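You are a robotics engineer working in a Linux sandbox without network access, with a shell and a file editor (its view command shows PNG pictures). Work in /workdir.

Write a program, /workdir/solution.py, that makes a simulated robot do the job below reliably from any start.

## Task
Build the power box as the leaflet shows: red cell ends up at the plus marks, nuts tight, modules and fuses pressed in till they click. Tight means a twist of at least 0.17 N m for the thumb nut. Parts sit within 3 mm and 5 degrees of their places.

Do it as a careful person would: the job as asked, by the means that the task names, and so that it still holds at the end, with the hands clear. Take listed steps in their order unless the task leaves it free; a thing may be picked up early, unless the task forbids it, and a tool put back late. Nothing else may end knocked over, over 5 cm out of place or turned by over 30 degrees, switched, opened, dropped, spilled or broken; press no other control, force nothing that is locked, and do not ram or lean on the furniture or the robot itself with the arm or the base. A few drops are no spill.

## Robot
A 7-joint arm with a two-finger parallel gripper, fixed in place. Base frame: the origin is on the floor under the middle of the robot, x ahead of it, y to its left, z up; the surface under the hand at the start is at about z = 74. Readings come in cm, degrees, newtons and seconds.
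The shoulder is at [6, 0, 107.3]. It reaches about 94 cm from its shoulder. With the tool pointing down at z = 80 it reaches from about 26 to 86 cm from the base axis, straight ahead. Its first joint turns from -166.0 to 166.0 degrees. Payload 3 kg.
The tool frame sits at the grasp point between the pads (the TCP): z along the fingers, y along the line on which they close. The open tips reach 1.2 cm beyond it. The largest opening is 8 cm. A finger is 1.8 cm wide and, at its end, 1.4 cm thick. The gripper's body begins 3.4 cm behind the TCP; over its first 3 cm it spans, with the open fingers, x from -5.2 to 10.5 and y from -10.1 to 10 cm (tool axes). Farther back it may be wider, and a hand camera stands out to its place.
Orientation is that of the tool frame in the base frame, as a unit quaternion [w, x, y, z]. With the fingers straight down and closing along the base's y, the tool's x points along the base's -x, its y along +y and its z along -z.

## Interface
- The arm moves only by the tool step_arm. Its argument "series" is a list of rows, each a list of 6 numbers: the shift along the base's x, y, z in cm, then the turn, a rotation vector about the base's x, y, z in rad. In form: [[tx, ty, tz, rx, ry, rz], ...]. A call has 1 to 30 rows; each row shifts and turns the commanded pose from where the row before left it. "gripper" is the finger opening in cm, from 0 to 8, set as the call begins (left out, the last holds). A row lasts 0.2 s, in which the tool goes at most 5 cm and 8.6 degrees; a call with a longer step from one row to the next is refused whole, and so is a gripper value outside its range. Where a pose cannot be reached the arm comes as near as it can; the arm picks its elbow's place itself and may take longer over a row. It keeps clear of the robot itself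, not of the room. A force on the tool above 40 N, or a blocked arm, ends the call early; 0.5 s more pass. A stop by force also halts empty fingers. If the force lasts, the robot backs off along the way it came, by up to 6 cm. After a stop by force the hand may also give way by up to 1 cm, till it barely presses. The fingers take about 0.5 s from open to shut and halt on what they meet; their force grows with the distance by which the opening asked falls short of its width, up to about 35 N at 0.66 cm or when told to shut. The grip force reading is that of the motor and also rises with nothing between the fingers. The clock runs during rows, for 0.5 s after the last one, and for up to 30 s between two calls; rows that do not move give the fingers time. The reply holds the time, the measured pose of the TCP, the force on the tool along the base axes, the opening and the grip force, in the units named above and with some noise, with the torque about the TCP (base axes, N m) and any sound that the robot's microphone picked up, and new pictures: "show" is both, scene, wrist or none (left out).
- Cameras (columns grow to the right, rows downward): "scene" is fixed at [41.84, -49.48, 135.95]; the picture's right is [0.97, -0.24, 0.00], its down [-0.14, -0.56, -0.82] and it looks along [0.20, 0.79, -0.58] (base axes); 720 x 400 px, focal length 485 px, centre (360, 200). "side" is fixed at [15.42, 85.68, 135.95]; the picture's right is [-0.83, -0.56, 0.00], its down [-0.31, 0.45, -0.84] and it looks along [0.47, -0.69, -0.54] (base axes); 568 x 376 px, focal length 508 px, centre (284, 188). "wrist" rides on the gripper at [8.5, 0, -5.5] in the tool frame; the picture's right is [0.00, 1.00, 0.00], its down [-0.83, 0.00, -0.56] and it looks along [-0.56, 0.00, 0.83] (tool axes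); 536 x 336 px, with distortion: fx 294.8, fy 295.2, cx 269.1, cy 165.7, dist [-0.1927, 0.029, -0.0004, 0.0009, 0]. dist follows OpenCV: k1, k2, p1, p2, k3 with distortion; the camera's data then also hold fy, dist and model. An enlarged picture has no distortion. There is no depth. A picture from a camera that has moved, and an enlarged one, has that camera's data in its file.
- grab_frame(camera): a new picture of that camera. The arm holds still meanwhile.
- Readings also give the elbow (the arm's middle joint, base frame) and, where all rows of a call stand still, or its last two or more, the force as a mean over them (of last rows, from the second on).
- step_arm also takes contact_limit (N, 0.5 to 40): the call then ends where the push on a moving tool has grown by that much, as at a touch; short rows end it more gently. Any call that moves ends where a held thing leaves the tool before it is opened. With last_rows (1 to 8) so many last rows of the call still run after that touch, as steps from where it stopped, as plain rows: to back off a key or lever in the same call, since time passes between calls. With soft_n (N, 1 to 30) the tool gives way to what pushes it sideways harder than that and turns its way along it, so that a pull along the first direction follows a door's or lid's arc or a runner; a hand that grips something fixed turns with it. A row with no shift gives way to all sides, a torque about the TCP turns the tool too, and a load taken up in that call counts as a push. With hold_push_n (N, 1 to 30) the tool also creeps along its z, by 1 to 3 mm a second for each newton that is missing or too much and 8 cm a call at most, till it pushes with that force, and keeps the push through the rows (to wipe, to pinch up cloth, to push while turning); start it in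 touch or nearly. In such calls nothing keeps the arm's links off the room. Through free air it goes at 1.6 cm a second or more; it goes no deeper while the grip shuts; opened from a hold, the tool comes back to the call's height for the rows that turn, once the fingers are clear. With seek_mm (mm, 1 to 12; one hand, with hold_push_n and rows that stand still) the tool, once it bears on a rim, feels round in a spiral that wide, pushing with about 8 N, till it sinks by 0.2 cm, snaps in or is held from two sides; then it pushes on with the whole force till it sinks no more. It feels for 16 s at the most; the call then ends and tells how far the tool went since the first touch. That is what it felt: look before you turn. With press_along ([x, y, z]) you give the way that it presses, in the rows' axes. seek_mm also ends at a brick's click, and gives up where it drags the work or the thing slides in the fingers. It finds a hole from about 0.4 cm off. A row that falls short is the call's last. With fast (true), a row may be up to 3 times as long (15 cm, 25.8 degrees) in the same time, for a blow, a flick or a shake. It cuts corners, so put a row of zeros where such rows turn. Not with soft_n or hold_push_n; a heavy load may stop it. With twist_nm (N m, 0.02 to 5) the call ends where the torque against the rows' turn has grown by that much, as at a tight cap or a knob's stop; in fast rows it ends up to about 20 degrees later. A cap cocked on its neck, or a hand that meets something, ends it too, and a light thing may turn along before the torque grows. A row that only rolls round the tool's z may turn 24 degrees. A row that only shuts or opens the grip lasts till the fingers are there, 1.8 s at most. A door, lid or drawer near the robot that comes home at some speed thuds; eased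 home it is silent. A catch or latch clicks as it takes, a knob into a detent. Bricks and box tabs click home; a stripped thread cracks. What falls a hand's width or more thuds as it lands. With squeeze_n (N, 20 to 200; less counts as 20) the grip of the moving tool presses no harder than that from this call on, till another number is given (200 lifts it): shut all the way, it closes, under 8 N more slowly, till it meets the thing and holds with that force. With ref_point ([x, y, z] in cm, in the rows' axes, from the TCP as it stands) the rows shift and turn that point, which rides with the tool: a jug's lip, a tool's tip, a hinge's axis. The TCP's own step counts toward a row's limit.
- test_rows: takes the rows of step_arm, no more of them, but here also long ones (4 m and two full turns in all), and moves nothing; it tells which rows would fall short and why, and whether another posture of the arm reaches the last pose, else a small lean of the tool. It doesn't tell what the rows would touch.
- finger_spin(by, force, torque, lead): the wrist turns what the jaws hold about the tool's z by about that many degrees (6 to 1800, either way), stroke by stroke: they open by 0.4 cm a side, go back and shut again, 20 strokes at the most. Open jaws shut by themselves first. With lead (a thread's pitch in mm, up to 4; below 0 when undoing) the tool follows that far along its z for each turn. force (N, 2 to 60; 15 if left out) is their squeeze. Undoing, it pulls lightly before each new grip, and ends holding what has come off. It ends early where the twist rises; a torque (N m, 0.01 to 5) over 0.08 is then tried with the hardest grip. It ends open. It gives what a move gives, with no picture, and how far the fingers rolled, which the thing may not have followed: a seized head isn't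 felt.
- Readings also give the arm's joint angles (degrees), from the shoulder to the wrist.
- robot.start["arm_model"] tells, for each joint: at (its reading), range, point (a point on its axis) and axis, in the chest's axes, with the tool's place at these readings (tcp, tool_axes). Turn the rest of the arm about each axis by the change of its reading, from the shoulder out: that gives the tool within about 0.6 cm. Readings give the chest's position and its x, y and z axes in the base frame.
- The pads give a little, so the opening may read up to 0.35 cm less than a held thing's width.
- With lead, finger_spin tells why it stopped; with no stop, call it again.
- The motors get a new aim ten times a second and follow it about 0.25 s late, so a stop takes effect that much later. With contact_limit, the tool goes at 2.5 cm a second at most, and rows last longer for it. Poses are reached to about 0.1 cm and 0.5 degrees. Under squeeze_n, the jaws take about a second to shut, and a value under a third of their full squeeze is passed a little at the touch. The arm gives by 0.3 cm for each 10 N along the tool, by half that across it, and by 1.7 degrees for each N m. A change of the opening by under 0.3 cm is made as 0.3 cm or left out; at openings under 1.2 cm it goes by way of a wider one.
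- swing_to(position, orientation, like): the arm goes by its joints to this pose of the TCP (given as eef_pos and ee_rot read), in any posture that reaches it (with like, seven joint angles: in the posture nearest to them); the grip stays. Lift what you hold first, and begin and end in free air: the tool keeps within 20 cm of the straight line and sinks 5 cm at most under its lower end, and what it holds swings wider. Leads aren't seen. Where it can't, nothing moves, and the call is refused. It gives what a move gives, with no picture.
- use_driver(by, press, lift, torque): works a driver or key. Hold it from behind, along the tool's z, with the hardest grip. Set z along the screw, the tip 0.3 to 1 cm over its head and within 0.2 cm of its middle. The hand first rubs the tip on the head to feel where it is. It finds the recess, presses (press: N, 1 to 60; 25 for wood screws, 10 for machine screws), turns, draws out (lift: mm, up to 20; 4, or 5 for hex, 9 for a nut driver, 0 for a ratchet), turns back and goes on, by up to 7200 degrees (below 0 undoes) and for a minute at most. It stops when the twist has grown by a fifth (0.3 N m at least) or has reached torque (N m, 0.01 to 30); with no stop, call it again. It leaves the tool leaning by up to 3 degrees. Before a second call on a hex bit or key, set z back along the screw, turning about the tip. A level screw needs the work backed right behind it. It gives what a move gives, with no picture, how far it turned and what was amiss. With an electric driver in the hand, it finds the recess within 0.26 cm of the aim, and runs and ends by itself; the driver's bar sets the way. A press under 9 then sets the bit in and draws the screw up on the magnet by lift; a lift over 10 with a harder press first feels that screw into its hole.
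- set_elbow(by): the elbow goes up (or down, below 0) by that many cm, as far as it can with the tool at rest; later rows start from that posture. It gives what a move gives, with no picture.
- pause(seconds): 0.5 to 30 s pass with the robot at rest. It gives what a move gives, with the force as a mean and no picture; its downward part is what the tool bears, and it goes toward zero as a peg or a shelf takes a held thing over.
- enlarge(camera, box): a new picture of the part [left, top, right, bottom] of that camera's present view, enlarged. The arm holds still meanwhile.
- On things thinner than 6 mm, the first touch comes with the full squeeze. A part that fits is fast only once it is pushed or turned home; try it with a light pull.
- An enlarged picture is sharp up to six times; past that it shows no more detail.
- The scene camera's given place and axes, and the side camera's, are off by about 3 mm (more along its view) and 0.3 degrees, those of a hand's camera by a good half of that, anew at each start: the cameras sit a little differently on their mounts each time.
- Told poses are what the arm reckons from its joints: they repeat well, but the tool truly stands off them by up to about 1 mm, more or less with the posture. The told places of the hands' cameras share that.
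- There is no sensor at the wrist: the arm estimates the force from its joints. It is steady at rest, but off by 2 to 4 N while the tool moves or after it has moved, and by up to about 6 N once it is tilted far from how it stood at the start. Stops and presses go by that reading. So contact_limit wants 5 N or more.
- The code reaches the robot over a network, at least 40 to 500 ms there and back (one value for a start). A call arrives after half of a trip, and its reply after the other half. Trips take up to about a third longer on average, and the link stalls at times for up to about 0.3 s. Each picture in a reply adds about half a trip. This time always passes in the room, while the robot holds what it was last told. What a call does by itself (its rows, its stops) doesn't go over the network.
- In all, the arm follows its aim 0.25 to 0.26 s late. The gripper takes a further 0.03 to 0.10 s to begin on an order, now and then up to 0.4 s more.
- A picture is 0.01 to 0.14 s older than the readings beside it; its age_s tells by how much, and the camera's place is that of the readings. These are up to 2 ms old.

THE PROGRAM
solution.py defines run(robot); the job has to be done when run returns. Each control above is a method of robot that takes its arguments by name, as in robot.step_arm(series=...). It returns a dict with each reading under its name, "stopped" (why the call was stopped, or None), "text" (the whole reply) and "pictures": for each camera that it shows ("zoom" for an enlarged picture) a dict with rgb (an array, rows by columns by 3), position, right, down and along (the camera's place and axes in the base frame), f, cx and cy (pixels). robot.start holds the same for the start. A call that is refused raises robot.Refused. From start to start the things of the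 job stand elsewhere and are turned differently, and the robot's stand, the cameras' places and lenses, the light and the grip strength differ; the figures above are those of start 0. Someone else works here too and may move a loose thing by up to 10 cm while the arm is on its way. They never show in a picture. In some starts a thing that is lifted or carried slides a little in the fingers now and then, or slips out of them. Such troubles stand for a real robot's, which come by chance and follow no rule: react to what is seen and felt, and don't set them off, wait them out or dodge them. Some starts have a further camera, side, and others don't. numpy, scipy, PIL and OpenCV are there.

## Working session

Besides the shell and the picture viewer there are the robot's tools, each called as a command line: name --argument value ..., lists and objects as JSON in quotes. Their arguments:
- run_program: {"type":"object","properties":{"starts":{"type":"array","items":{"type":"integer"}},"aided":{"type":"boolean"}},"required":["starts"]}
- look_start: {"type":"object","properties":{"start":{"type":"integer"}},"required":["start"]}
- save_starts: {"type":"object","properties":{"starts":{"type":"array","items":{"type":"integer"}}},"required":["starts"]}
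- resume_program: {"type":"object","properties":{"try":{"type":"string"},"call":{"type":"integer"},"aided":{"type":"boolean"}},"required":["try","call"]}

Start 0 reads:
time: 0.0
eef_pos: [39.85, 10.03, 106.36]
ee_rot: [-0.001, 0.001, 1.0, 0.001]
ft_force: [0.0, 0.0, 0.0]
torque: [0.0, 0.0, 0.0]
finger_gap: 8.0
gripper_force: 0.1
joint angles: [17.1, -34.7, -0.6, 153.0, -0.3, 61.8, 16.8]
elbow: [-4.69, -3.39, 138.02]
chest position: [-0.0, 0.0, 107.3]
chest axes: [[1.0, 0.0, 0.0], [0.0, 1.0, 0.0], [0.0, 0.0, 1.0]]
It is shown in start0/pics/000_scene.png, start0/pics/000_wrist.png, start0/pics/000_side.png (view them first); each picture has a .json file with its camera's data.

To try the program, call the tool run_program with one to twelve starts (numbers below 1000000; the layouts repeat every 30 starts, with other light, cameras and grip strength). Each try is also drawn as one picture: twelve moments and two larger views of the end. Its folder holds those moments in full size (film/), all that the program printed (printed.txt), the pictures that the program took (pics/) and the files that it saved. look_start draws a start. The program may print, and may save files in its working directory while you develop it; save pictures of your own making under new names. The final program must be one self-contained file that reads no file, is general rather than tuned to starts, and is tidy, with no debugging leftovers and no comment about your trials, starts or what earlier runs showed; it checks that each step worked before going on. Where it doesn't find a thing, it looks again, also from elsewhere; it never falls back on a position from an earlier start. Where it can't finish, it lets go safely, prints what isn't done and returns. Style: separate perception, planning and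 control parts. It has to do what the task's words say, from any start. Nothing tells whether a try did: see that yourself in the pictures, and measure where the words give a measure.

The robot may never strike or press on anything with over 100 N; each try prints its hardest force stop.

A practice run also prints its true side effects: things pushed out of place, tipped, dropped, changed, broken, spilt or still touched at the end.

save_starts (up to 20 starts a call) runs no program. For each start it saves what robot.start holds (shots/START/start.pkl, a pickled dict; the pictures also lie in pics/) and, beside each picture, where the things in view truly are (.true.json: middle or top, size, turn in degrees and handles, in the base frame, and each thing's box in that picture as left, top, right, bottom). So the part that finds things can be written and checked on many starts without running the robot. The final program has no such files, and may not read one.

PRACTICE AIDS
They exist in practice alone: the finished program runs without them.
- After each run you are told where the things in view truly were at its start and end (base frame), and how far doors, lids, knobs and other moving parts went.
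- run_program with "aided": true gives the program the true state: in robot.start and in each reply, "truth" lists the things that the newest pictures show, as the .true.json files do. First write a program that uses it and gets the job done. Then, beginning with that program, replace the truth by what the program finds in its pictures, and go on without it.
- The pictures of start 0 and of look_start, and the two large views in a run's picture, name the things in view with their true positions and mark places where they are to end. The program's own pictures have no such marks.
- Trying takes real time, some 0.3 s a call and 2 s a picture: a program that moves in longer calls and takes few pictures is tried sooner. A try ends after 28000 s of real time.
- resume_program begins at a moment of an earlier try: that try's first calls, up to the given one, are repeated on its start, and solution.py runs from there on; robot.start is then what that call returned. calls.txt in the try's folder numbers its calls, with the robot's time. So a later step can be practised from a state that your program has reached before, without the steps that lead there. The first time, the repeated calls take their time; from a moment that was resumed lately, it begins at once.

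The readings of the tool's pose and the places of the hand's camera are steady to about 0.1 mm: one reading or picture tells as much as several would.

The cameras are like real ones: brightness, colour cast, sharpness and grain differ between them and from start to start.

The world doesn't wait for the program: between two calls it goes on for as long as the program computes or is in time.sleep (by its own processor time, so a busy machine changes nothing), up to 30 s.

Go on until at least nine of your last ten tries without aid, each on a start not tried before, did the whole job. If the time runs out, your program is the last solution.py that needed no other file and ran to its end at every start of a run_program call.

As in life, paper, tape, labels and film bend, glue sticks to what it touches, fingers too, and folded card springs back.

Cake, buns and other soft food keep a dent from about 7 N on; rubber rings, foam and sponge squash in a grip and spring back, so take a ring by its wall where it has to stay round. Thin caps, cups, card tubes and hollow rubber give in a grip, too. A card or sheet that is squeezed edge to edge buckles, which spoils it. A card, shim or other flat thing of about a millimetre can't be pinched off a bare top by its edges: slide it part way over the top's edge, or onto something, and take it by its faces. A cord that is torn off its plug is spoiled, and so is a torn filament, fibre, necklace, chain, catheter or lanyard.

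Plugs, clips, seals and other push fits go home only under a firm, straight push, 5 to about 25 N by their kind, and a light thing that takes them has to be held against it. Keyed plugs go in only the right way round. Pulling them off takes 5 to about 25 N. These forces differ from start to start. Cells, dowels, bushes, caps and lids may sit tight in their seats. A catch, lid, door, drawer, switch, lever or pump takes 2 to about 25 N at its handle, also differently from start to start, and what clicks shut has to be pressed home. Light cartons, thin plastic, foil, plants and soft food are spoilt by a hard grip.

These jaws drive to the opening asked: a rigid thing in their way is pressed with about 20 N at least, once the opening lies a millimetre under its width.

```bash
cd /workdir; ls -laR . | head -50; cat start0/pics/*.json; nproc; free -g; python3 -c "import numpy, scipy, cv2, PIL; print(numpy.__version__, scipy.__version__, cv2.__version__, PIL.__version__)"; python3 --version; pip list 2>/dev/null
```

```text
.:
total 16
drwxr-xr-x  4 agent agent 4096 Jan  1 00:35 .
drwxr-xr-x 22 root  root  4096 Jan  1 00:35 ..
drwxr-xr-x  2 agent agent 4096 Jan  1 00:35 pics
drwxr-xr-x  3 agent agent 4096 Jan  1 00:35 start0

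./pics:
total 8
drwxr-xr-x 2 agent agent 4096 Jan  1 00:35 .
drwxr-xr-x 4 agent agent 4096 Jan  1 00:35 ..

./start0:
total 12
drwxr-xr-x 3 agent agent 4096 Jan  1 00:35 .
drwxr-xr-x 4 agent agent 4096 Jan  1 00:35 ..
drwxr-xr-x 2 agent agent 4096 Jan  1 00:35 pics

./start0/pics:
total 1012
drwxr-xr-x 2 agent agent   4096 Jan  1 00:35 .
drwxr-xr-x 3 agent agent   4096 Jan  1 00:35 ..
-rw-r--r-- 1 agent agent    195 Jan  1  1970 000_scene.json
-rw-r--r-- 1 agent agent 401491 Jan  1  1970 000_scene.png
-rw-r--r-- 1 agent agent    196 Jan  1  1970 000_side.json
-rw-r--r-- 1 agent agent 356356 Jan  1  1970 000_side.png
-rw-r--r-- 1 agent agent    269 Jan  1  1970 000_wrist.json
-rw-r--r-- 1 agent agent 249284 Jan  1  1970 000_wrist.png
{"position": [41.84, -49.48, 135.95], "right": [0.9703, -0.242, 0.0], "down": [-0.1402, -0.5619, -0.8153], "along": [0.1973, 0.791, -0.5791], "f": 485.1, "cx": 360.0, "cy": 200.0, "age_s": 0.076}{"position": [15.42, 85.68, 135.95], "right": [-0.8262, -0.5634, 0.0], "down": [-0.307, 0.4502, -0.8385], "along": [0.4724, -0.6928, -0.5449], "f": 507.9, "cx": 284.0, "cy": 188.0, "age_s": 0.098}{"position": [31.34, 10.04, 111.85], "right": [0.0018, 1.0, 0.0028], "down": [0.8273, -0.0031, 0.5618], "along": [0.5618, 0.0014, -0.8273], "f": 294.8, "cx": 269.1, "cy": 165.7, "fy": 295.2, "dist": [-0.1927, 0.029, -0.0004, 0.0009, 0], "model": "radial", "age_s": 0.1}2
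               total        used        free      shared  buff/cache   available
Mem:               3           0           3           0           0           3
Swap:              0           0           0
2.3.5 1.16.1 4.12.0 12.3.0
Python 3.13.15
```

View /workdir/start0/pics/000_scene.png

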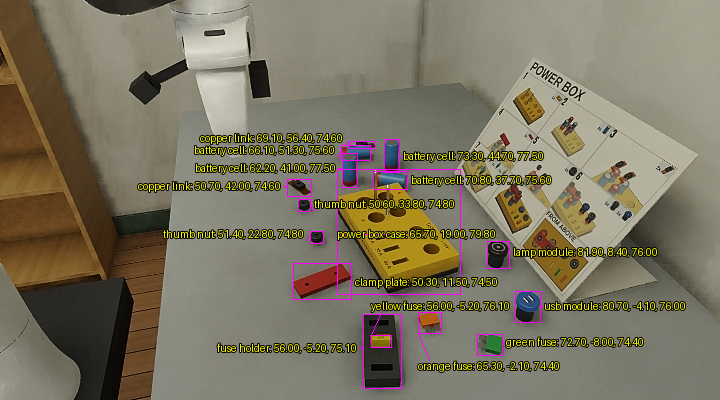

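View /workdir/start0/pics/000_wrist.png

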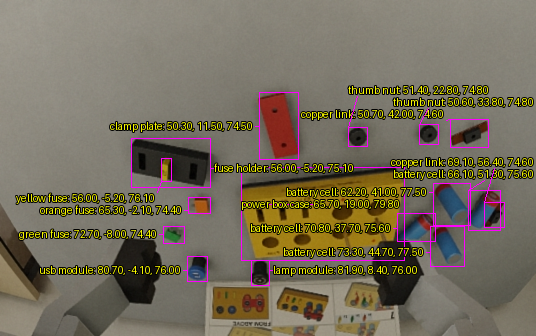

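View /workdir/start0/pics/000_side.png

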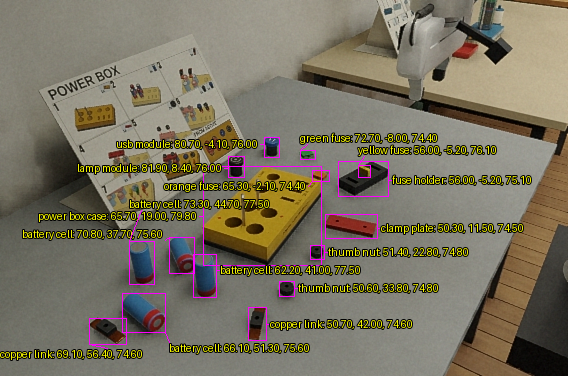

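save_starts --starts '[0,1,2,3,4,5,6,7,8,9,10,11,12,13,14,15,16,17,18,19]'

```text
shots/0: start.pkl, pics/000_scene.true.json, pics/000_wrist.true.json, pics/000_side.true.json
shots/1: start.pkl, 
shots/2: start.pkl, pics/000_scene.true.json, pics/000_wrist.true.json, pics/000_side.true.json
shots/3: start.pkl, 
shots/4: start.pkl, pics/000_scene.true.json, pics/000_wrist.true.json, pics/000_side.true.json
shots/5: start.pkl, pics/000_scene.true.json, pics/000_wrist.true.json, pics/000_side.true.json
shots/6: start.pkl, pics/000_scene.true.json, pics/000_wrist.true.json, pics/000_side.true.json
shots/7: start.pkl, pics/000_scene.true.json, pics/000_wrist.true.json, pics/000_side.true.json
shots/8: start.pkl, pics/000_scene.true.json, pics/000_wrist.true.json, pics/000_side.true.json
shots/9: start.pkl, 
shots/10: start.pkl, pics/000_scene.true.json, pics/000_wrist.true.json, pics/000_side.true.json
shots/11: start.pkl, pics/000_scene.true.json, pics/000_wrist.true.json, pics/000_side.true.json
shots/12: start.pkl, pics/000_scene.true.json, pics/000_wrist.true.json, pics/000_side.true.json
shots/13: start.pkl, pics/000_scene.true.json, pics/000_wrist.true.json, pics/000_side.true.json
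shots/14: start.pkl, 
shots/15: start.pkl, 
shots/16: start.pkl, pics/000_scene.true.json, pics/000_wrist.true.json, pics/000_side.true.json
shots/17: start.pkl, 
shots/18: start.pkl, pics/000_scene.true.json, pics/000_wrist.true.json, pics/000_side.true.json
shots/19: start.pkl, pics/000_scene.true.json, pics/000_wrist.true.json, pics/000_side.true.json
```

look_start --start 1

```text
time: 0.0
eef_pos: [45.12, -3.65, 100.27]
ee_rot: [-0.001, 0.001, 1.0, 0.0]
ft_force: [0.0, 0.0, 0.0]
torque: [0.0, 0.0, 0.0]
finger_gap: 8.0
gripper_force: 0.1
joint angles: [-4.5, -21.7, -0.8, 152.2, -0.4, 49.5, -5.0]
elbow: [1.98, 0.19, 139.71]
chest position: [-0.01, -0.01, 107.3]
chest axes: [[1.0, 0.0, 0.0], [0.0, 1.0, 0.0], [0.0, 0.0, 1.0]]
pictures: runs/002_start1/pics/000_scene.png, runs/002_start1/pics/000_wrist.png, runs/002_start1/pics/000_side.png
```

```bash
cd /workdir; ls -R shots/0 shots/1 runs; cat shots/0/pics/000_scene.true.json; echo; python3 -c "
import pickle
d=pickle.load(open('shots/0/start.pkl','rb'))
for k,v in d.items():
    if k=='pictures':
        for c,p in v.items(): print(c,{a:(b if a!='rgb' else b.shape) for a,b in p.items()})
    else: print(k,':',v)
"
```

```text
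runs:
002_start1

runs/002_start1:
pics

runs/002_start1/pics:
000_scene.json
000_scene.png
000_side.json
000_side.png
000_wrist.json
000_wrist.png

shots/0:
pics
start.pkl

shots/0/pics:
000_scene.json
000_scene.png
000_scene.true.json
000_side.json
000_side.png
000_side.true.json
000_wrist.json
000_wrist.png
000_wrist.true.json

shots/1:
pics
start.pkl

shots/1/pics:
000_scene.json
000_scene.png
000_side.json
000_side.png
000_wrist.json
000_wrist.png
{"time_s": 0.0, "things": [{"name": "power box case", "centre": [65.7, 19.0, 79.8], "size": [25.0, 14.0, 11.6], "yaw": -82.0, "tilt": 0, "foot_top_z": [74.0, 85.5], "box": [337, 169, 460, 294]}, {"name": "battery cell", "centre": [62.2, 41.0, 77.5], "size": [3.2, 3.2, 7.0], "yaw": 30.0, "tilt": 180, "foot_top_z": [74.0, 81.0], "box": [342, 153, 357, 187]}, {"name": "battery cell", "centre": [70.8, 37.7, 75.6], "size": [3.2, 3.2, 7.0], "yaw": -121.0, "tilt": 90, "foot_top_z": [74.0, 77.2], "box": [373, 171, 407, 189]}, {"name": "battery cell", "centre": [66.1, 51.3, 75.6], "size": [3.2, 3.2, 7.0], "yaw": -97.0, "tilt": 90, "foot_top_z": [74.0, 77.2], "box": [341, 145, 370, 160]}, {"name": "battery cell", "centre": [73.3, 44.7, 77.5], "size": [3.2, 3.2, 7.0], "yaw": 29.0, "tilt": 180, "foot_top_z": [74.0, 81.0], "box": [384, 139, 399, 172]}, {"name": "copper link", "centre": [69.1, 56.4, 74.6], "size": [1.8, 6.6, 1.3], "yaw": 90.0, "tilt": 0, "foot_top_z": [74.0, 75.3], "box": [349, 141, 375, 148]}, {"name": "copper link", "centre": [50.7, 42.0, 74.6], "size": [1.8, 6.6, 1.3], "yaw": 27.0, "tilt": 0, "foot_top_z": [74.0, 75.3], "box": [287, 179, 311, 196]}, {"name": "clamp plate", "centre": [50.3, 11.5, 74.5], "size": [9.6, 3.6, 1.0], "yaw": 15.0, "tilt": 0, "foot_top_z": [74.0, 75.0], "box": [293, 263, 351, 299]}, {"name":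 "thumb nut", "centre": [50.6, 33.8, 74.8], "size": [2.4, 2.4, 1.7], "yaw": 94.0, "tilt": 0, "foot_top_z": [74.0, 75.7], "box": [298, 199, 310, 211]}, {"name": "thumb nut", "centre": [51.4, 22.8, 74.8], "size": [2.4, 2.4, 1.7], "yaw": -38.0, "tilt": 0, "foot_top_z": [74.0, 75.7], "box": [310, 231, 323, 243]}, {"name": "yellow fuse", "centre": [56.0, -5.2, 76.1], "size": [0.9, 2.9, 3.4], "yaw": -103.0, "tilt": 0, "foot_top_z": [74.4, 77.8], "box": [371, 335, 391, 347]}, {"name": "green fuse", "centre": [72.7, -8.0, 74.4], "size": [0.9, 2.9, 3.4], "yaw": 147.0, "tilt": 90, "foot_top_z": [74.0, 74.9], "box": [477, 334, 502, 355]}, {"name": "orange fuse", "centre": [65.3, -2.1, 74.4], "size": [0.9, 2.9, 3.4], "yaw": -91.0, "tilt": 90, "foot_top_z": [74.0, 74.9], "box": [418, 312, 441, 333]}, {"name": "usb module", "centre": [80.7, -4.1, 76.0], "size": [3.6, 3.6, 4.0], "yaw": 99.0, "tilt": 0, "foot_top_z": [74.0, 78.0], "box": [515, 291, 540, 322]}, {"name": "lamp module", "centre": [81.9, 8.4, 76.0], "size": [3.6, 3.6, 4.0], "yaw": -37.0, "tilt": 0, "foot_top_z": [74.0, 78.0], "box": [487, 241, 509, 268]}, {"name": "fuse holder", "centre": [56.0, -5.2, 75.1], "size": [11.6, 5.0, 2.2], "yaw": -103.0, "tilt": 0, "foot_top_z": [74.0, 76.2], "box": [363, 314, 401, 388]}]}
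stopped : None
text : time: 0.0
eef_pos: [39.85, 10.03, 106.36]
ee_rot: [-0.001, 0.001, 1.0, 0.001]
ft_force: [0.0, 0.0, 0.0]
torque: [0.0, 0.0, 0.0]
finger_gap: 8.0
gripper_force: 0.1
joint angles: [17.1, -34.7, -0.6, 153.0, -0.3, 61.8, 16.8]
elbow: [-4.69, -3.39, 138.02]
chest position: [-0.0, 0.0, 107.3]
chest axes: [[1.0, 0.0, 0.0], [0.0, 1.0, 0.0], [0.0, 0.0, 1.0]]
time : 0.0
eef_pos : [39.85, 10.03, 106.36]
ee_rot : [-0.001, 0.001, 1.0, 0.001]
ft_force : [0.0, 0.0, 0.0]
torque : [0.0, 0.0, 0.0]
finger_gap : 8.0
gripper_force : 0.1
joint angles : [17.1, -34.7, -0.6, 153.0, -0.3, 61.8, 16.8]
elbow : [-4.69, -3.39, 138.02]
chest position : [-0.0, 0.0, 107.3]
chest axes : [[1.0, 0.0, 0.0], [0.0, 1.0, 0.0], [0.0, 0.0, 1.0]]
scene {'position': array([ 41.84, -49.48, 135.95]), 'right': array([ 0.9703, -0.242 ,  0.    ]), 'down': array([-0.1402, -0.5619, -0.8153]), 'along': array([ 0.1973,  0.791 , -0.5791]), 'f': 485.1, 'cx': 360.0, 'cy': 200.0, 'age_s': 0.076, 'rgb': (400, 720, 3)}
wrist {'position': array([ 31.34,  10.04, 111.85]), 'right': array([0.0018, 1.    , 0.0028]), 'down': array([ 0.8273, -0.0031,  0.5618]), 'along': array([ 0.5618,  0.0014, -0.8273]), 'f': 294.8, 'cx': 269.1, 'cy': 165.7, 'fy': 295.2, 'dist': array([-0.1927,  0.029 , -0.0004,  0.0009,  0.    ]), 'model': 'radial', 'age_s': 0.1, 'rgb': (336, 536, 3)}
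side {'position': array([ 15.42,  85.68, 135.95]), 'right': array([-0.8262, -0.5634,  0.    ]), 'down': array([-0.307 ,  0.4502, -0.8385]), 'along': array([ 0.4724, -0.6928, -0.5449]), 'f': 507.9, 'cx': 284.0, 'cy': 188.0, 'age_s': 0.098, 'rgb': (376, 568, 3)}
arm_model : {'at': [17.08, -34.71, -0.62, 152.97, -0.27, 61.76, 16.85], 'range': [[-164.0, 164.0], [-99.0, 99.0], [-164.0, 164.0], [6.0, 174.0], [-164.0, 164.0], [-33.0, 179.0], [-209.0, 119.0]], 'point': [[6.0, 0.0, 0.0], [6.0, 0.0, 0.0], [-11.2, -5.28, 25.98], [-4.69, -3.38, 30.67], [31.45, 7.45, 19.76], [31.45, 7.45, 19.76], [39.87, 9.99, 9.05]], 'axis': [[0.0, 0.0, 1.0], [-0.2937, 0.9559, 0.0], [-0.5443, -0.1672, 0.822], [-0.2852, 0.9584, 0.0061], [0.8433, 0.254, -0.4736], [-0.2874, 0.9578, 0.0019], [-0.001, 0.0017, -1.0]], 'slides': [False, False, False, False, False, False, False], 'tcp': [39.86, 10.01, -0.95], 'tool_axes': [[-1.0, 0.0026, 0.001], [0.0026, 1.0, 0.0017], [-0.001, 0.0017, -1.0]]}
```

View /workdir/runs/002_start1/pics/000_scene.png

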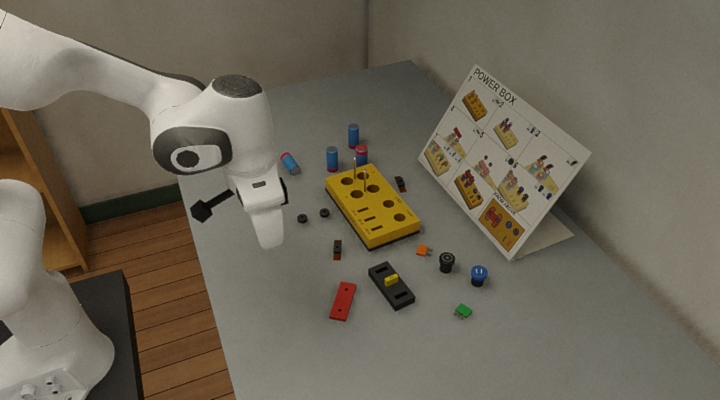

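```bash
cd /workdir; mkdir -p dev view; cat > dev/sheet.py <<'E'
import pickle,sys,cv2,numpy as np
def sheet(ims,cols,out):
    h=max(i.shape[0] for i in ims); w=max(i.shape[1] for i in ims)
    rows=(len(ims)+cols-1)//cols
    S=np.zeros((rows*h,cols*w,3),np.uint8)
    for k,i in enumerate(ims):
        S[k//cols*h:k//cols*h+i.shape[0],k%cols*w:k%cols*w+i.shape[1]]=i
    cv2.imwrite(out,S[:,:,::-1])
if __name__=='__main__':
    ims=[]
    for s in range(int(sys.argv[1]),int(sys.argv[2])):
        d=pickle.load(open(f'shots/{s}/start.pkl','rb'))
        im=d['pictures']['scene']['rgb'].copy()
        cv2.putText(im,str(s)+(' side' if 'side' in d['pictures'] else ''),(5,25),0,0.8,(255,255,0),2)
        ims.append(im)
        print(s,d['eef_pos'],{c:(np.round(p['position']).tolist(),p['f'],p['rgb'].shape) for c,p in d['pictures'].items()})
    sheet(ims,2,sys.argv[3])
E
python3 dev/sheet.py 2 10 view/a.png; python3 dev/sheet.py 10 20 view/b.png
cat > solution.py <<'E'
import numpy as np
def run(robot):
    r=robot.enlarge(camera='scene',box=[450,50,700,300])
    print(r['text'])
    print({k:(v if k!='rgb' else v.shape) for k,v in r['pictures']['zoom'].items()})
    r=robot.enlarge(camera='side',box=[30,20,250,240])
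    r=robot.enlarge(camera='scene',box=[330,170,470,300])
    r=robot.enlarge(camera='wrist',box=[230,160,410,270])
    print(r['text'])
    print({k:(v if k!='rgb' else v.shape) for k,v in r['pictures']['zoom'].items()})
    print(r.keys())
    print(robot.start.get('truth'))
    print([a for a in dir(robot) if not a.startswith('__')])
E
```

```text
2 [34.2, 44.33, 106.65] {'scene': ([25.0, -38.0, 169.0], 414.9, (400, 720, 3)), 'wrist': ([26.0, 44.0, 112.0], 294.8, (336, 536, 3)), 'side': ([31.0, 51.0, 169.0], 516.5, (376, 568, 3))}
3 [39.68, -13.2, 100.75] {'scene': ([28.0, -82.0, 149.0], 428.6, (400, 720, 3)), 'wrist': ([31.0, -13.0, 106.0], 294.8, (336, 536, 3)), 'side': ([10.0, 42.0, 149.0], 516.5, (376, 568, 3))}
4 [41.19, 24.42, 99.28] {'scene': ([46.0, 68.0, 156.0], 529.9, (400, 720, 3)), 'wrist': ([33.0, 24.0, 105.0], 294.8, (336, 536, 3)), 'side': ([45.0, -43.0, 156.0], 414.0, (376, 568, 3))}
5 [48.52, -1.53, 99.26] {'scene': ([2.0, 91.0, 176.0], 549.5, (400, 720, 3)), 'wrist': ([40.0, -2.0, 105.0], 294.8, (336, 536, 3)), 'side': ([84.0, 59.0, 166.0], 407.9, (376, 568, 3))}
6 [34.73, 33.88, 106.54] {'scene': ([56.0, -50.0, 160.0], 439.4, (400, 720, 3)), 'wrist': ([26.0, 34.0, 112.0], 294.8, (336, 536, 3)), 'side': ([12.0, -88.0, 216.0], 516.5, (376, 568, 3))}
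7 [17.21, 34.35, 106.2] {'scene': ([24.0, -42.0, 149.0], 466.6, (400, 720, 3)), 'wrist': ([9.0, 34.0, 112.0], 294.8, (336, 536, 3)), 'side': ([30.0, 95.0, 137.0], 497.1, (376, 568, 3))}
8 [55.73, 2.74, 109.52] {'scene': ([12.0, 82.0, 184.0], 549.5, (400, 720, 3)), 'wrist': ([47.0, 3.0, 115.0], 294.8, (336, 536, 3)), 'side': ([22.0, -37.0, 158.0], 506.3, (376, 568, 3))}
9 [41.86, 24.5, 104.79] {'scene': ([16.0, 86.0, 133.0], 494.1, (400, 720, 3)), 'wrist': ([33.0, 25.0, 110.0], 294.8, (336, 536, 3)), 'side': ([10.0, -38.0, 135.0], 446.1, (376, 568, 3))}
10 [47.06, -9.61, 105.77] {'scene': ([8.0, 68.0, 138.0], 549.5, (400, 720, 3)), 'wrist': ([39.0, -10.0, 111.0], 294.8, (336, 536, 3)), 'side': ([-4.0, 82.0, 227.0], 516.5, (376, 568, 3))}
11 [52.99, 4.72, 103.33] {'scene': ([38.0, -87.0, 141.0], 480.9, (400, 720, 3)), 'wrist': ([44.0, 5.0, 109.0], 294.8, (336, 536, 3)), 'side': ([48.0, 62.0, 141.0], 496.2, (376, 568, 3))}
12 [51.27, 22.52, 99.77] {'scene': ([35.0, -51.0, 152.0], 433.8, (400, 720, 3)), 'wrist': ([43.0, 23.0, 105.0], 294.8, (336, 536, 3)), 'side': ([-22.0, -82.0, 203.0], 516.5, (376, 568, 3))}
13 [53.53, -11.75, 108.01] {'scene': ([9.0, -45.0, 139.0], 549.5, (400, 720, 3)), 'wrist': ([45.0, -12.0, 113.0], 294.8, (336, 536, 3)), 'side': ([20.0, 86.0, 139.0], 452.5, (376, 568, 3))}
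14 [47.73, 28.25, 105.88] {'scene': ([46.0, -63.0, 160.0], 459.2, (400, 720, 3)), 'wrist': ([39.0, 28.0, 111.0], 294.8, (336, 536, 3)), 'side': ([-3.0, -98.0, 215.0], 516.5, (376, 568, 3))}
15 [32.89, 35.59, 108.52] {'scene': ([36.0, -43.0, 165.0], 420.3, (400, 720, 3)), 'wrist': ([24.0, 36.0, 114.0], 294.8, (336, 536, 3)), 'side': ([48.0, 60.0, 165.0], 463.2, (376, 568, 3))}
16 [29.98, 39.74, 109.72] {'scene': ([45.0, 73.0, 154.0], 509.7, (400, 720, 3)), 'wrist': ([21.0, 40.0, 115.0], 294.8, (336, 536, 3)), 'side': ([43.0, -55.0, 154.0], 425.6, (376, 568, 3))}
17 [49.24, -11.31, 103.14] {'scene': ([-6.0, 85.0, 166.0], 549.5, (400, 720, 3)), 'wrist': ([41.0, -11.0, 109.0], 294.8, (336, 536, 3)), 'side': ([51.0, -66.0, 138.0], 402.7, (376, 568, 3))}
18 [39.09, 3.49, 106.82] {'scene': ([9.0, 75.0, 174.0], 549.5, (400, 720, 3)), 'wrist': ([31.0, 3.0, 112.0], 294.8, (336, 536, 3)), 'side': ([38.0, -47.0, 150.0], 438.7, (376, 568, 3))}
19 [37.8, -7.95, 105.98] {'scene': ([25.0, 84.0, 147.0], 512.8, (400, 720, 3)), 'wrist': ([29.0, -8.0, 111.0], 294.8, (336, 536, 3)), 'side': ([89.0, -37.0, 147.0], 451.9, (376, 568, 3))}
```

run_program --starts '[0]' --aided true

```text
start 0: the program ran to its end; ended at 1 s after 4 calls; force stops 0; side effects: none; picture: runs/003_start0/film.png
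truly, at the start (base frame, cm): power box case middle [65.7, 19.0, 79.8], turned -82.0 degrees; battery cell middle [62.2, 41.0, 77.5], turned 30.0 degrees; battery cell middle [70.8, 37.7, 75.6], turned -121.0 degrees; battery cell middle [66.1, 51.3, 75.6], turned -97.0 degrees; battery cell middle [73.3, 44.7, 77.5], turned 29.0 degrees; copper link middle [69.1, 56.4, 74.6], turned 90.0 degrees; copper link middle [50.7, 42.0, 74.6], turned 27.0 degrees; clamp plate middle [50.3, 11.5, 74.5], turned 15.0 degrees; thumb nut middle [50.6, 33.8, 74.8], turned 94.0 degrees; thumb nut middle [51.4, 22.8, 74.8], turned -38.0 degrees; yellow fuse middle [56.0, -5.2, 76.1], turned -103.0 degrees; green fuse middle [72.7, -8.0, 74.4], turned 147.0 degrees; orange fuse middle [65.3, -2.1, 74.4], turned -91.0 degrees; usb module middle [80.7, -4.1, 76.0], turned 99.0 degrees; lamp module middle [81.9, 8.4, 76.0], turned -37.0 degrees; fuse holder middle [56.0, -5.2, 75.1], turned -103.0 degrees
truly, at the end (base frame, cm): power box case middle [65.7, 19.0, 79.8], turned -82.0 degrees; battery cell middle [62.2, 41.0, 77.5], turned 30.0 degrees; battery cell middle [70.8, 37.7, 75.6], turned -121.0 degrees; battery cell middle [66.1, 51.3, 75.6], turned -97.0 degrees; battery cell middle [73.3, 44.7, 77.5], turned 29.0 degrees; copper link middle [69.1, 56.4, 74.6], turned 90.0 degrees; copper link middle [50.7, 42.0, 74.6], turned 27.0 degrees; clamp plate middle [50.3, 11.5, 74.5], turned 15.0 degrees; thumb nut middle [50.6, 33.8, 74.8], turned 94.0 degrees; thumb nut middle [51.4, 22.8, 74.8], turned -38.0 degrees; yellow fuse middle [56.0, -5.2, 76.1], turned -103.0 degrees; green fuse middle [72.7, -8.0, 74.4], turned 147.0 degrees; orange fuse middle [65.3,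 -2.1, 74.4], turned -91.0 degrees; usb module middle [80.7, -4.1, 76.0], turned 99.0 degrees; lamp module middle [81.9, 8.4, 76.0], turned -37.0 degrees; fuse holder middle [56.0, -5.2, 75.1], turned -103.0 degrees
 10.04, 111.85]), 'right': array([0.0019, 1.    , 0.0028]), 'down': array([ 0.8273, -0.0032,  0.5618]), 'along': array([ 0.5618,  0.0013, -0.8273]), 'f': 821.7, 'cx': 112.1, 'cy': 17.3, 'age_s': 0.098, 'rgb': (332, 536, 3)}
dict_keys(['stopped', 'text', '2.79 times; it has an f, cx and cy of its own', 'truth', 'pictures'])
[{'name': 'power box case', 'centre': [65.7, 19.0, 79.8], 'size': [25.0, 14.0, 11.6], 'yaw': -82.0, 'tilt': 0, 'foot_top_z': [74.0, 85.5]}, {'name': 'battery cell', 'centre': [62.2, 41.0, 77.5], 'size': [3.2, 3.2, 7.0], 'yaw': 30.0, 'tilt': 180, 'foot_top_z': [74.0, 81.0]}, {'name': 'battery cell', 'centre': [70.8, 37.7, 75.6], 'size': [3.2, 3.2, 7.0], 'yaw': -121.0, 'tilt': 90, 'foot_top_z': [74.0, 77.2]}, {'name': 'battery cell', 'centre': [66.1, 51.3, 75.6], 'size': [3.2, 3.2, 7.0], 'yaw': -97.0, 'tilt': 90, 'foot_top_z': [74.0, 77.2]}, {'name': 'battery cell', 'centre': [73.3, 44.7, 77.5], 'size': [3.2, 3.2, 7.0], 'yaw': 29.0, 'tilt': 180, 'foot_top_z': [74.0, 81.0]}, {'name': 'copper link', 'centre': [69.1, 56.4, 74.6], 'size': [1.8, 6.6, 1.3], 'yaw': 90.0, 'tilt': 0, 'foot_top_z': [74.0, 75.3]}, {'name': 'copper link', 'centre': [50.7, 42.0, 74.6], 'size': [1.8, 6.6, 1.3], 'yaw': 27.0, 'tilt': 0, 'foot_top_z': [74.0, 75.3]}, {'name': 'clamp plate', 'centre': [50.3, 11.5, 74.5], 'size': [9.6, 3.6, 1.0], 'yaw': 15.0, 'tilt': 0, 'foot_top_z': [74.0, 75.0]}, {'name': 'thumb nut', 'centre': [50.6, 33.8, 74.8], 'size': [2.4, 2.4, 1.7], 'yaw': 94.0, 'tilt': 0, 'foot_top_z': [74.0, 75.7]}, {'name': 'thumb nut', 'centre': [51.4, 22.8, 74.8], 'size':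 [2.4, 2.4, 1.7], 'yaw': -38.0, 'tilt': 0, 'foot_top_z': [74.0, 75.7]}, {'name': 'yellow fuse', 'centre': [56.0, -5.2, 76.1], 'size': [0.9, 2.9, 3.4], 'yaw': -103.0, 'tilt': 0, 'foot_top_z': [74.4, 77.8]}, {'name': 'green fuse', 'centre': [72.7, -8.0, 74.4], 'size': [0.9, 2.9, 3.4], 'yaw': 147.0, 'tilt': 90, 'foot_top_z': [74.0, 74.9]}, {'name': 'orange fuse', 'centre': [65.3, -2.1, 74.4], 'size': [0.9, 2.9, 3.4], 'yaw': -91.0, 'tilt': 90, 'foot_top_z': [74.0, 74.9]}, {'name': 'usb module', 'centre': [80.7, -4.1, 76.0], 'size': [3.6, 3.6, 4.0], 'yaw': 99.0, 'tilt': 0, 'foot_top_z': [74.0, 78.0]}, {'name': 'lamp module', 'centre': [81.9, 8.4, 76.0], 'size': [3.6, 3.6, 4.0], 'yaw': -37.0, 'tilt': 0, 'foot_top_z': [74.0, 78.0]}, {'name': 'fuse holder', 'centre': [56.0, -5.2, 75.1], 'size': [11.6, 5.0, 2.2], 'yaw': -103.0, 'tilt': 0, 'foot_top_z': [74.0, 76.2]}]
['Refused', '_answer', '_n', 'start']
```

View /workdir/view/a.png

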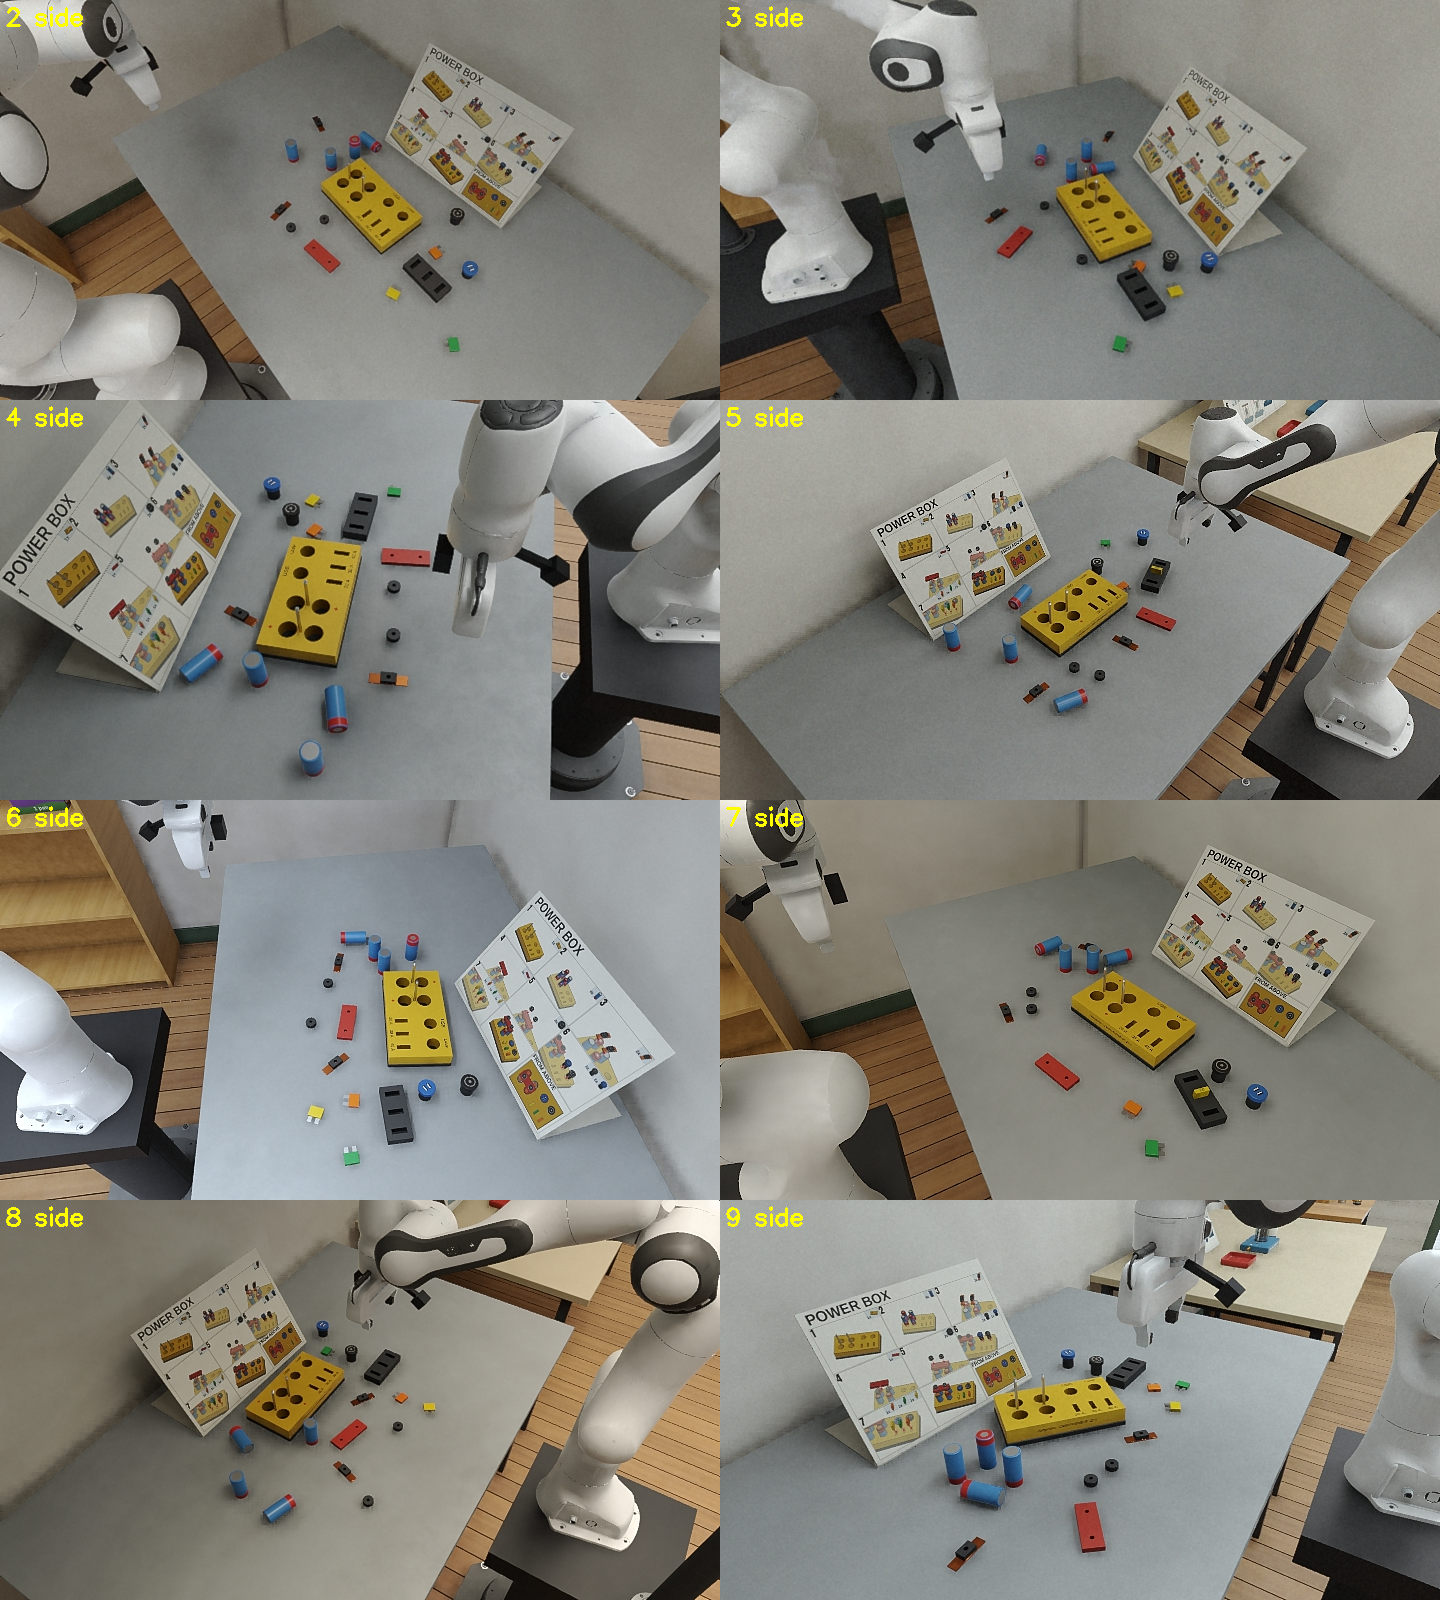

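```bash
cd /workdir; ls -R runs/003_start0; cat runs/003_start0/printed.txt | head -30; cat runs/003_start0/calls.txt
```

```text
runs/003_start0:
calls.txt
film
film.png
pics
printed.txt
solution.py

runs/003_start0/film:
00_0s.png
01_0s.png
02_0s.png
03_0s.png
04_0s.png
05_0s.png
06_1s.png
07_1s.png
08_1s.png
09_1s.png
10_1s.png
11_1s.png

runs/003_start0/pics:
000_scene.json
000_scene.png
000_side.json
000_side.png
000_wrist.json
000_wrist.png
001_zoom.json
001_zoom.png
002_zoom.json
002_zoom.png
003_zoom.json
003_zoom.png
004_zoom.json
004_zoom.png
1.60 times; it has an f, cx and cy of its own
{'position': array([ 41.84, -49.48, 135.95]), 'right': array([ 0.9703, -0.242 ,  0.    ]), 'down': array([-0.1402, -0.5619, -0.8153]), 'along': array([ 0.1973,  0.791 , -0.5791]), 'f': 776.2, 'cx': 144.0, 'cy': 240.0, 'age_s': 0.08, 'rgb': (400, 720, 3)}
2.79 times; it has an f, cx and cy of its own
{'position': array([ 31.34,  10.04, 111.85]), 'right': array([0.0019, 1.    , 0.0028]), 'down': array([ 0.8273, -0.0032,  0.5618]), 'along': array([ 0.5618,  0.0013, -0.8273]), 'f': 821.7, 'cx': 112.1, 'cy': 17.3, 'age_s': 0.098, 'rgb': (332, 536, 3)}
dict_keys(['stopped', 'text', '2.79 times; it has an f, cx and cy of its own', 'truth', 'pictures'])
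[{'name': 'power box case', 'centre': [65.7, 19.0, 79.8], 'size': [25.0, 14.0, 11.6], 'yaw': -82.0, 'tilt': 0, 'foot_top_z': [74.0, 85.5]}, {'name': 'battery cell', 'centre': [62.2, 41.0, 77.5], 'size': [3.2, 3.2, 7.0], 'yaw': 30.0, 'tilt': 180, 'foot_top_z': [74.0, 81.0]}, {'name': 'battery cell', 'centre': [70.8, 37.7, 75.6], 'size': [3.2, 3.2, 7.0], 'yaw': -121.0, 'tilt': 90, 'foot_top_z': [74.0, 77.2]}, {'name': 'battery cell', 'centre': [66.1, 51.3, 75.6], 'size': [3.2, 3.2, 7.0], 'yaw': -97.0, 'tilt': 90, 'foot_top_z': [74.0, 77.2]}, {'name': 'battery cell', 'centre': [73.3, 44.7, 77.5], 'size': [3.2, 3.2, 7.0], 'yaw': 29.0, 'tilt': 180, 'foot_top_z': [74.0, 81.0]}, {'name': 'copper link', 'centre': [69.1, 56.4, 74.6], 'size': [1.8, 6.6, 1.3], 'yaw': 90.0, 'tilt': 0, 'foot_top_z': [74.0, 75.3]}, {'name': 'copper link', 'centre': [50.7, 42.0, 74.6], 'size': [1.8, 6.6, 1.3], 'yaw': 27.0, 'tilt': 0, 'foot_top_z': [74.0, 75.3]}, {'name': 'clamp plate', 'centre': [50.3, 11.5, 74.5], 'size': [9.6, 3.6, 1.0], 'yaw': 15.0, 'tilt': 0, 'foot_top_z': [74.0, 75.0]}, {'name': 'thumb nut', 'centre': [50.6, 33.8, 74.8], 'size': [2.4, 2.4, 1.7], 'yaw': 94.0, 'tilt': 0, 'foot_top_z': [74.0, 75.7]}, {'name': 'thumb nut', 'centre': [51.4, 22.8, 74.8], 'size': [2.4, 2.4, 1.7], 'yaw': -38.0, 'tilt': 0, 'foot_top_z': [74.0, 75.7]}, {'name': 'yellow fuse', 'centre': [56.0, -5.2, 76.1], 'size': [0.9, 2.9, 3.4], 'yaw': -103.0, 'tilt': 0, 'foot_top_z': [74.4, 77.8]}, {'name': 'green fuse', 'centre': [72.7, -8.0, 74.4], 'size': [0.9, 2.9, 3.4], 'yaw': 147.0, 'tilt': 90, 'foot_top_z': [74.0, 74.9]}, {'name': 'orange fuse', 'centre': [65.3, -2.1, 74.4], 'size': [0.9, 2.9, 3.4], 'yaw': -91.0, 'tilt': 90, 'foot_top_z': [74.0, 74.9]}, {'name': 'usb module', 'centre': [80.7, -4.1, 76.0], 'size': [3.6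, 3.6, 4.0], 'yaw': 99.0, 'tilt': 0, 'foot_top_z': [74.0, 78.0]}, {'name': 'lamp module', 'centre': [81.9, 8.4, 76.0], 'size': [3.6, 3.6, 4.0], 'yaw': -37.0, 'tilt': 0, 'foot_top_z': [74.0, 78.0]}, {'name': 'fuse holder', 'centre': [56.0, -5.2, 75.1], 'size': [11.6, 5.0, 2.2], 'yaw': -103.0, 'tilt': 0, 'foot_top_z': [74.0, 76.2]}]
['Refused', '_answer', '_n', 'start']
1 0.1 s enlarge
2 0.2 s enlarge
3 0.4 s enlarge
4 0.5 s enlarge
```

View /workdir/runs/003_start0/film.png

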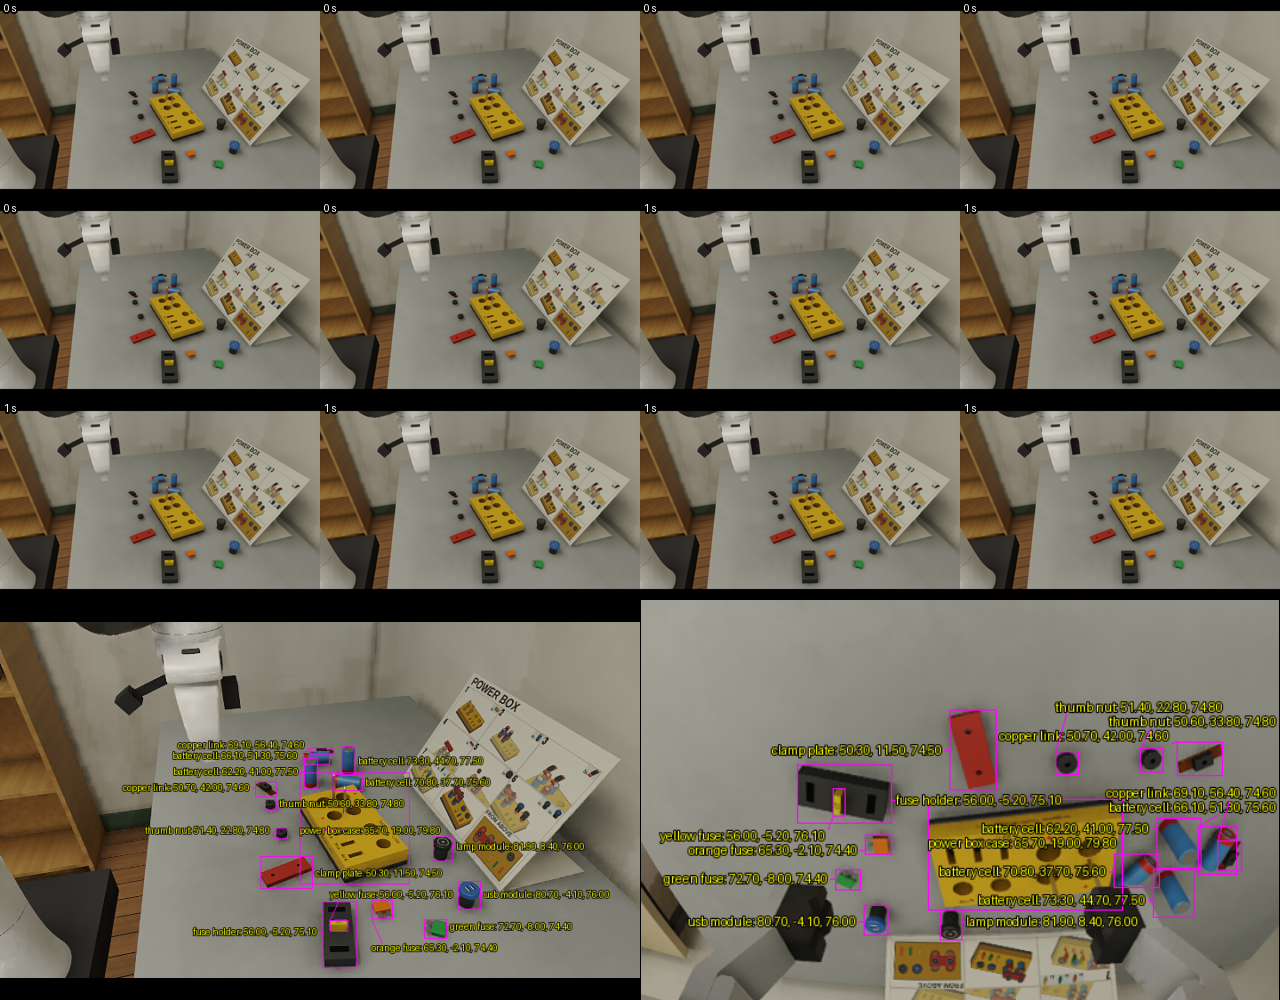

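```bash
cd /workdir; cat > dev/base.py <<'E'
import numpy as np, cv2, pickle
from scipy.spatial.transform import Rotation as Rot
CAM_POS=np.array([8.5,0,-5.5]); CAM_ALONG=np.array([-0.56,0,0.83]); CAM_ALONG/=np.linalg.norm(CAM_ALONG)
def q2R(q): return Rot.from_quat([q[1],q[2],q[3],q[0]]).as_matrix()
def R2q(R):
    x,y,z,w=Rot.from_matrix(R).as_quat(); return [float(w),float(x),float(y),float(z)]
def Rz(d): return Rot.from_euler('z',d,degrees=True).as_matrix()
def Ry(d): return Rot.from_euler('y',d,degrees=True).as_matrix()
def Rx(d): return Rot.from_euler('x',d,degrees=True).as_matrix()
DOWN=np.diag([-1.,1,-1])
def tool(yaw=0,pitch=0):
    # pitch>0: fingers lean forward (away from the camera side)
    return Rz(yaw)@Ry(-pitch)@DOWN
class Arm:
    def __init__(s,robot):
        s.r=robot; s.last=robot.start
        s.p=np.array(s.last['eef_pos'],float); s.R=q2R(s.last['ee_rot'])
    def meas(s): return np.array(s.last['eef_pos'],float), q2R(s.last['ee_rot'])
    def rows(s,p,R,step=4.5,ang=8):
        d=np.array(p,float)-s.p; w=Rot.from_matrix(R@s.R.T).as_rotvec()
        n=int(max(1,np.ceil(np.linalg.norm(d)/step),np.ceil(np.degrees(np.linalg.norm(w))/ang)))
        return [list(map(float,np.r_[d,w]/n))]*n
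    def go(s,p,R=None,step=4.5,ang=8,**kw):
        R=s.R if R is None else R
        rows=s.rows(p,R,step,ang)
        for i in range(0,len(rows),30):
            s.last=s.r.step_arm(series=rows[i:i+30],**kw)
            if s.last['stopped']:
                print('STOP',s.last['stopped']); s.p,s.R=s.meas(); return s.last
        s.p=np.array(p,float); s.R=R
        return s.last
    def look(s,target,dist,yaw,pitch):
        R=tool(yaw,pitch)
        cam=np.array(target,float)-dist*(R@CAM_ALONG)
        return s.go(cam-R@CAM_POS,R)
E
cat dev/base.py > solution.py; cat >> solution.py <<'E'
def run(robot):
    a=Arm(robot)
    r=a.go([58,22,108],tool(8,25),show='wrist'); print(r['text'])
    for b in ([120,60,420,250],):
        robot.enlarge(camera='wrist',box=b)
    r=a.go([62,22,110],tool(8,0),show='wrist'); print(r['text'])
    r=a.go([52,19,106],tool(8,-34),show='wrist'); print(r['text'])
E
```

```text
(no output)
```

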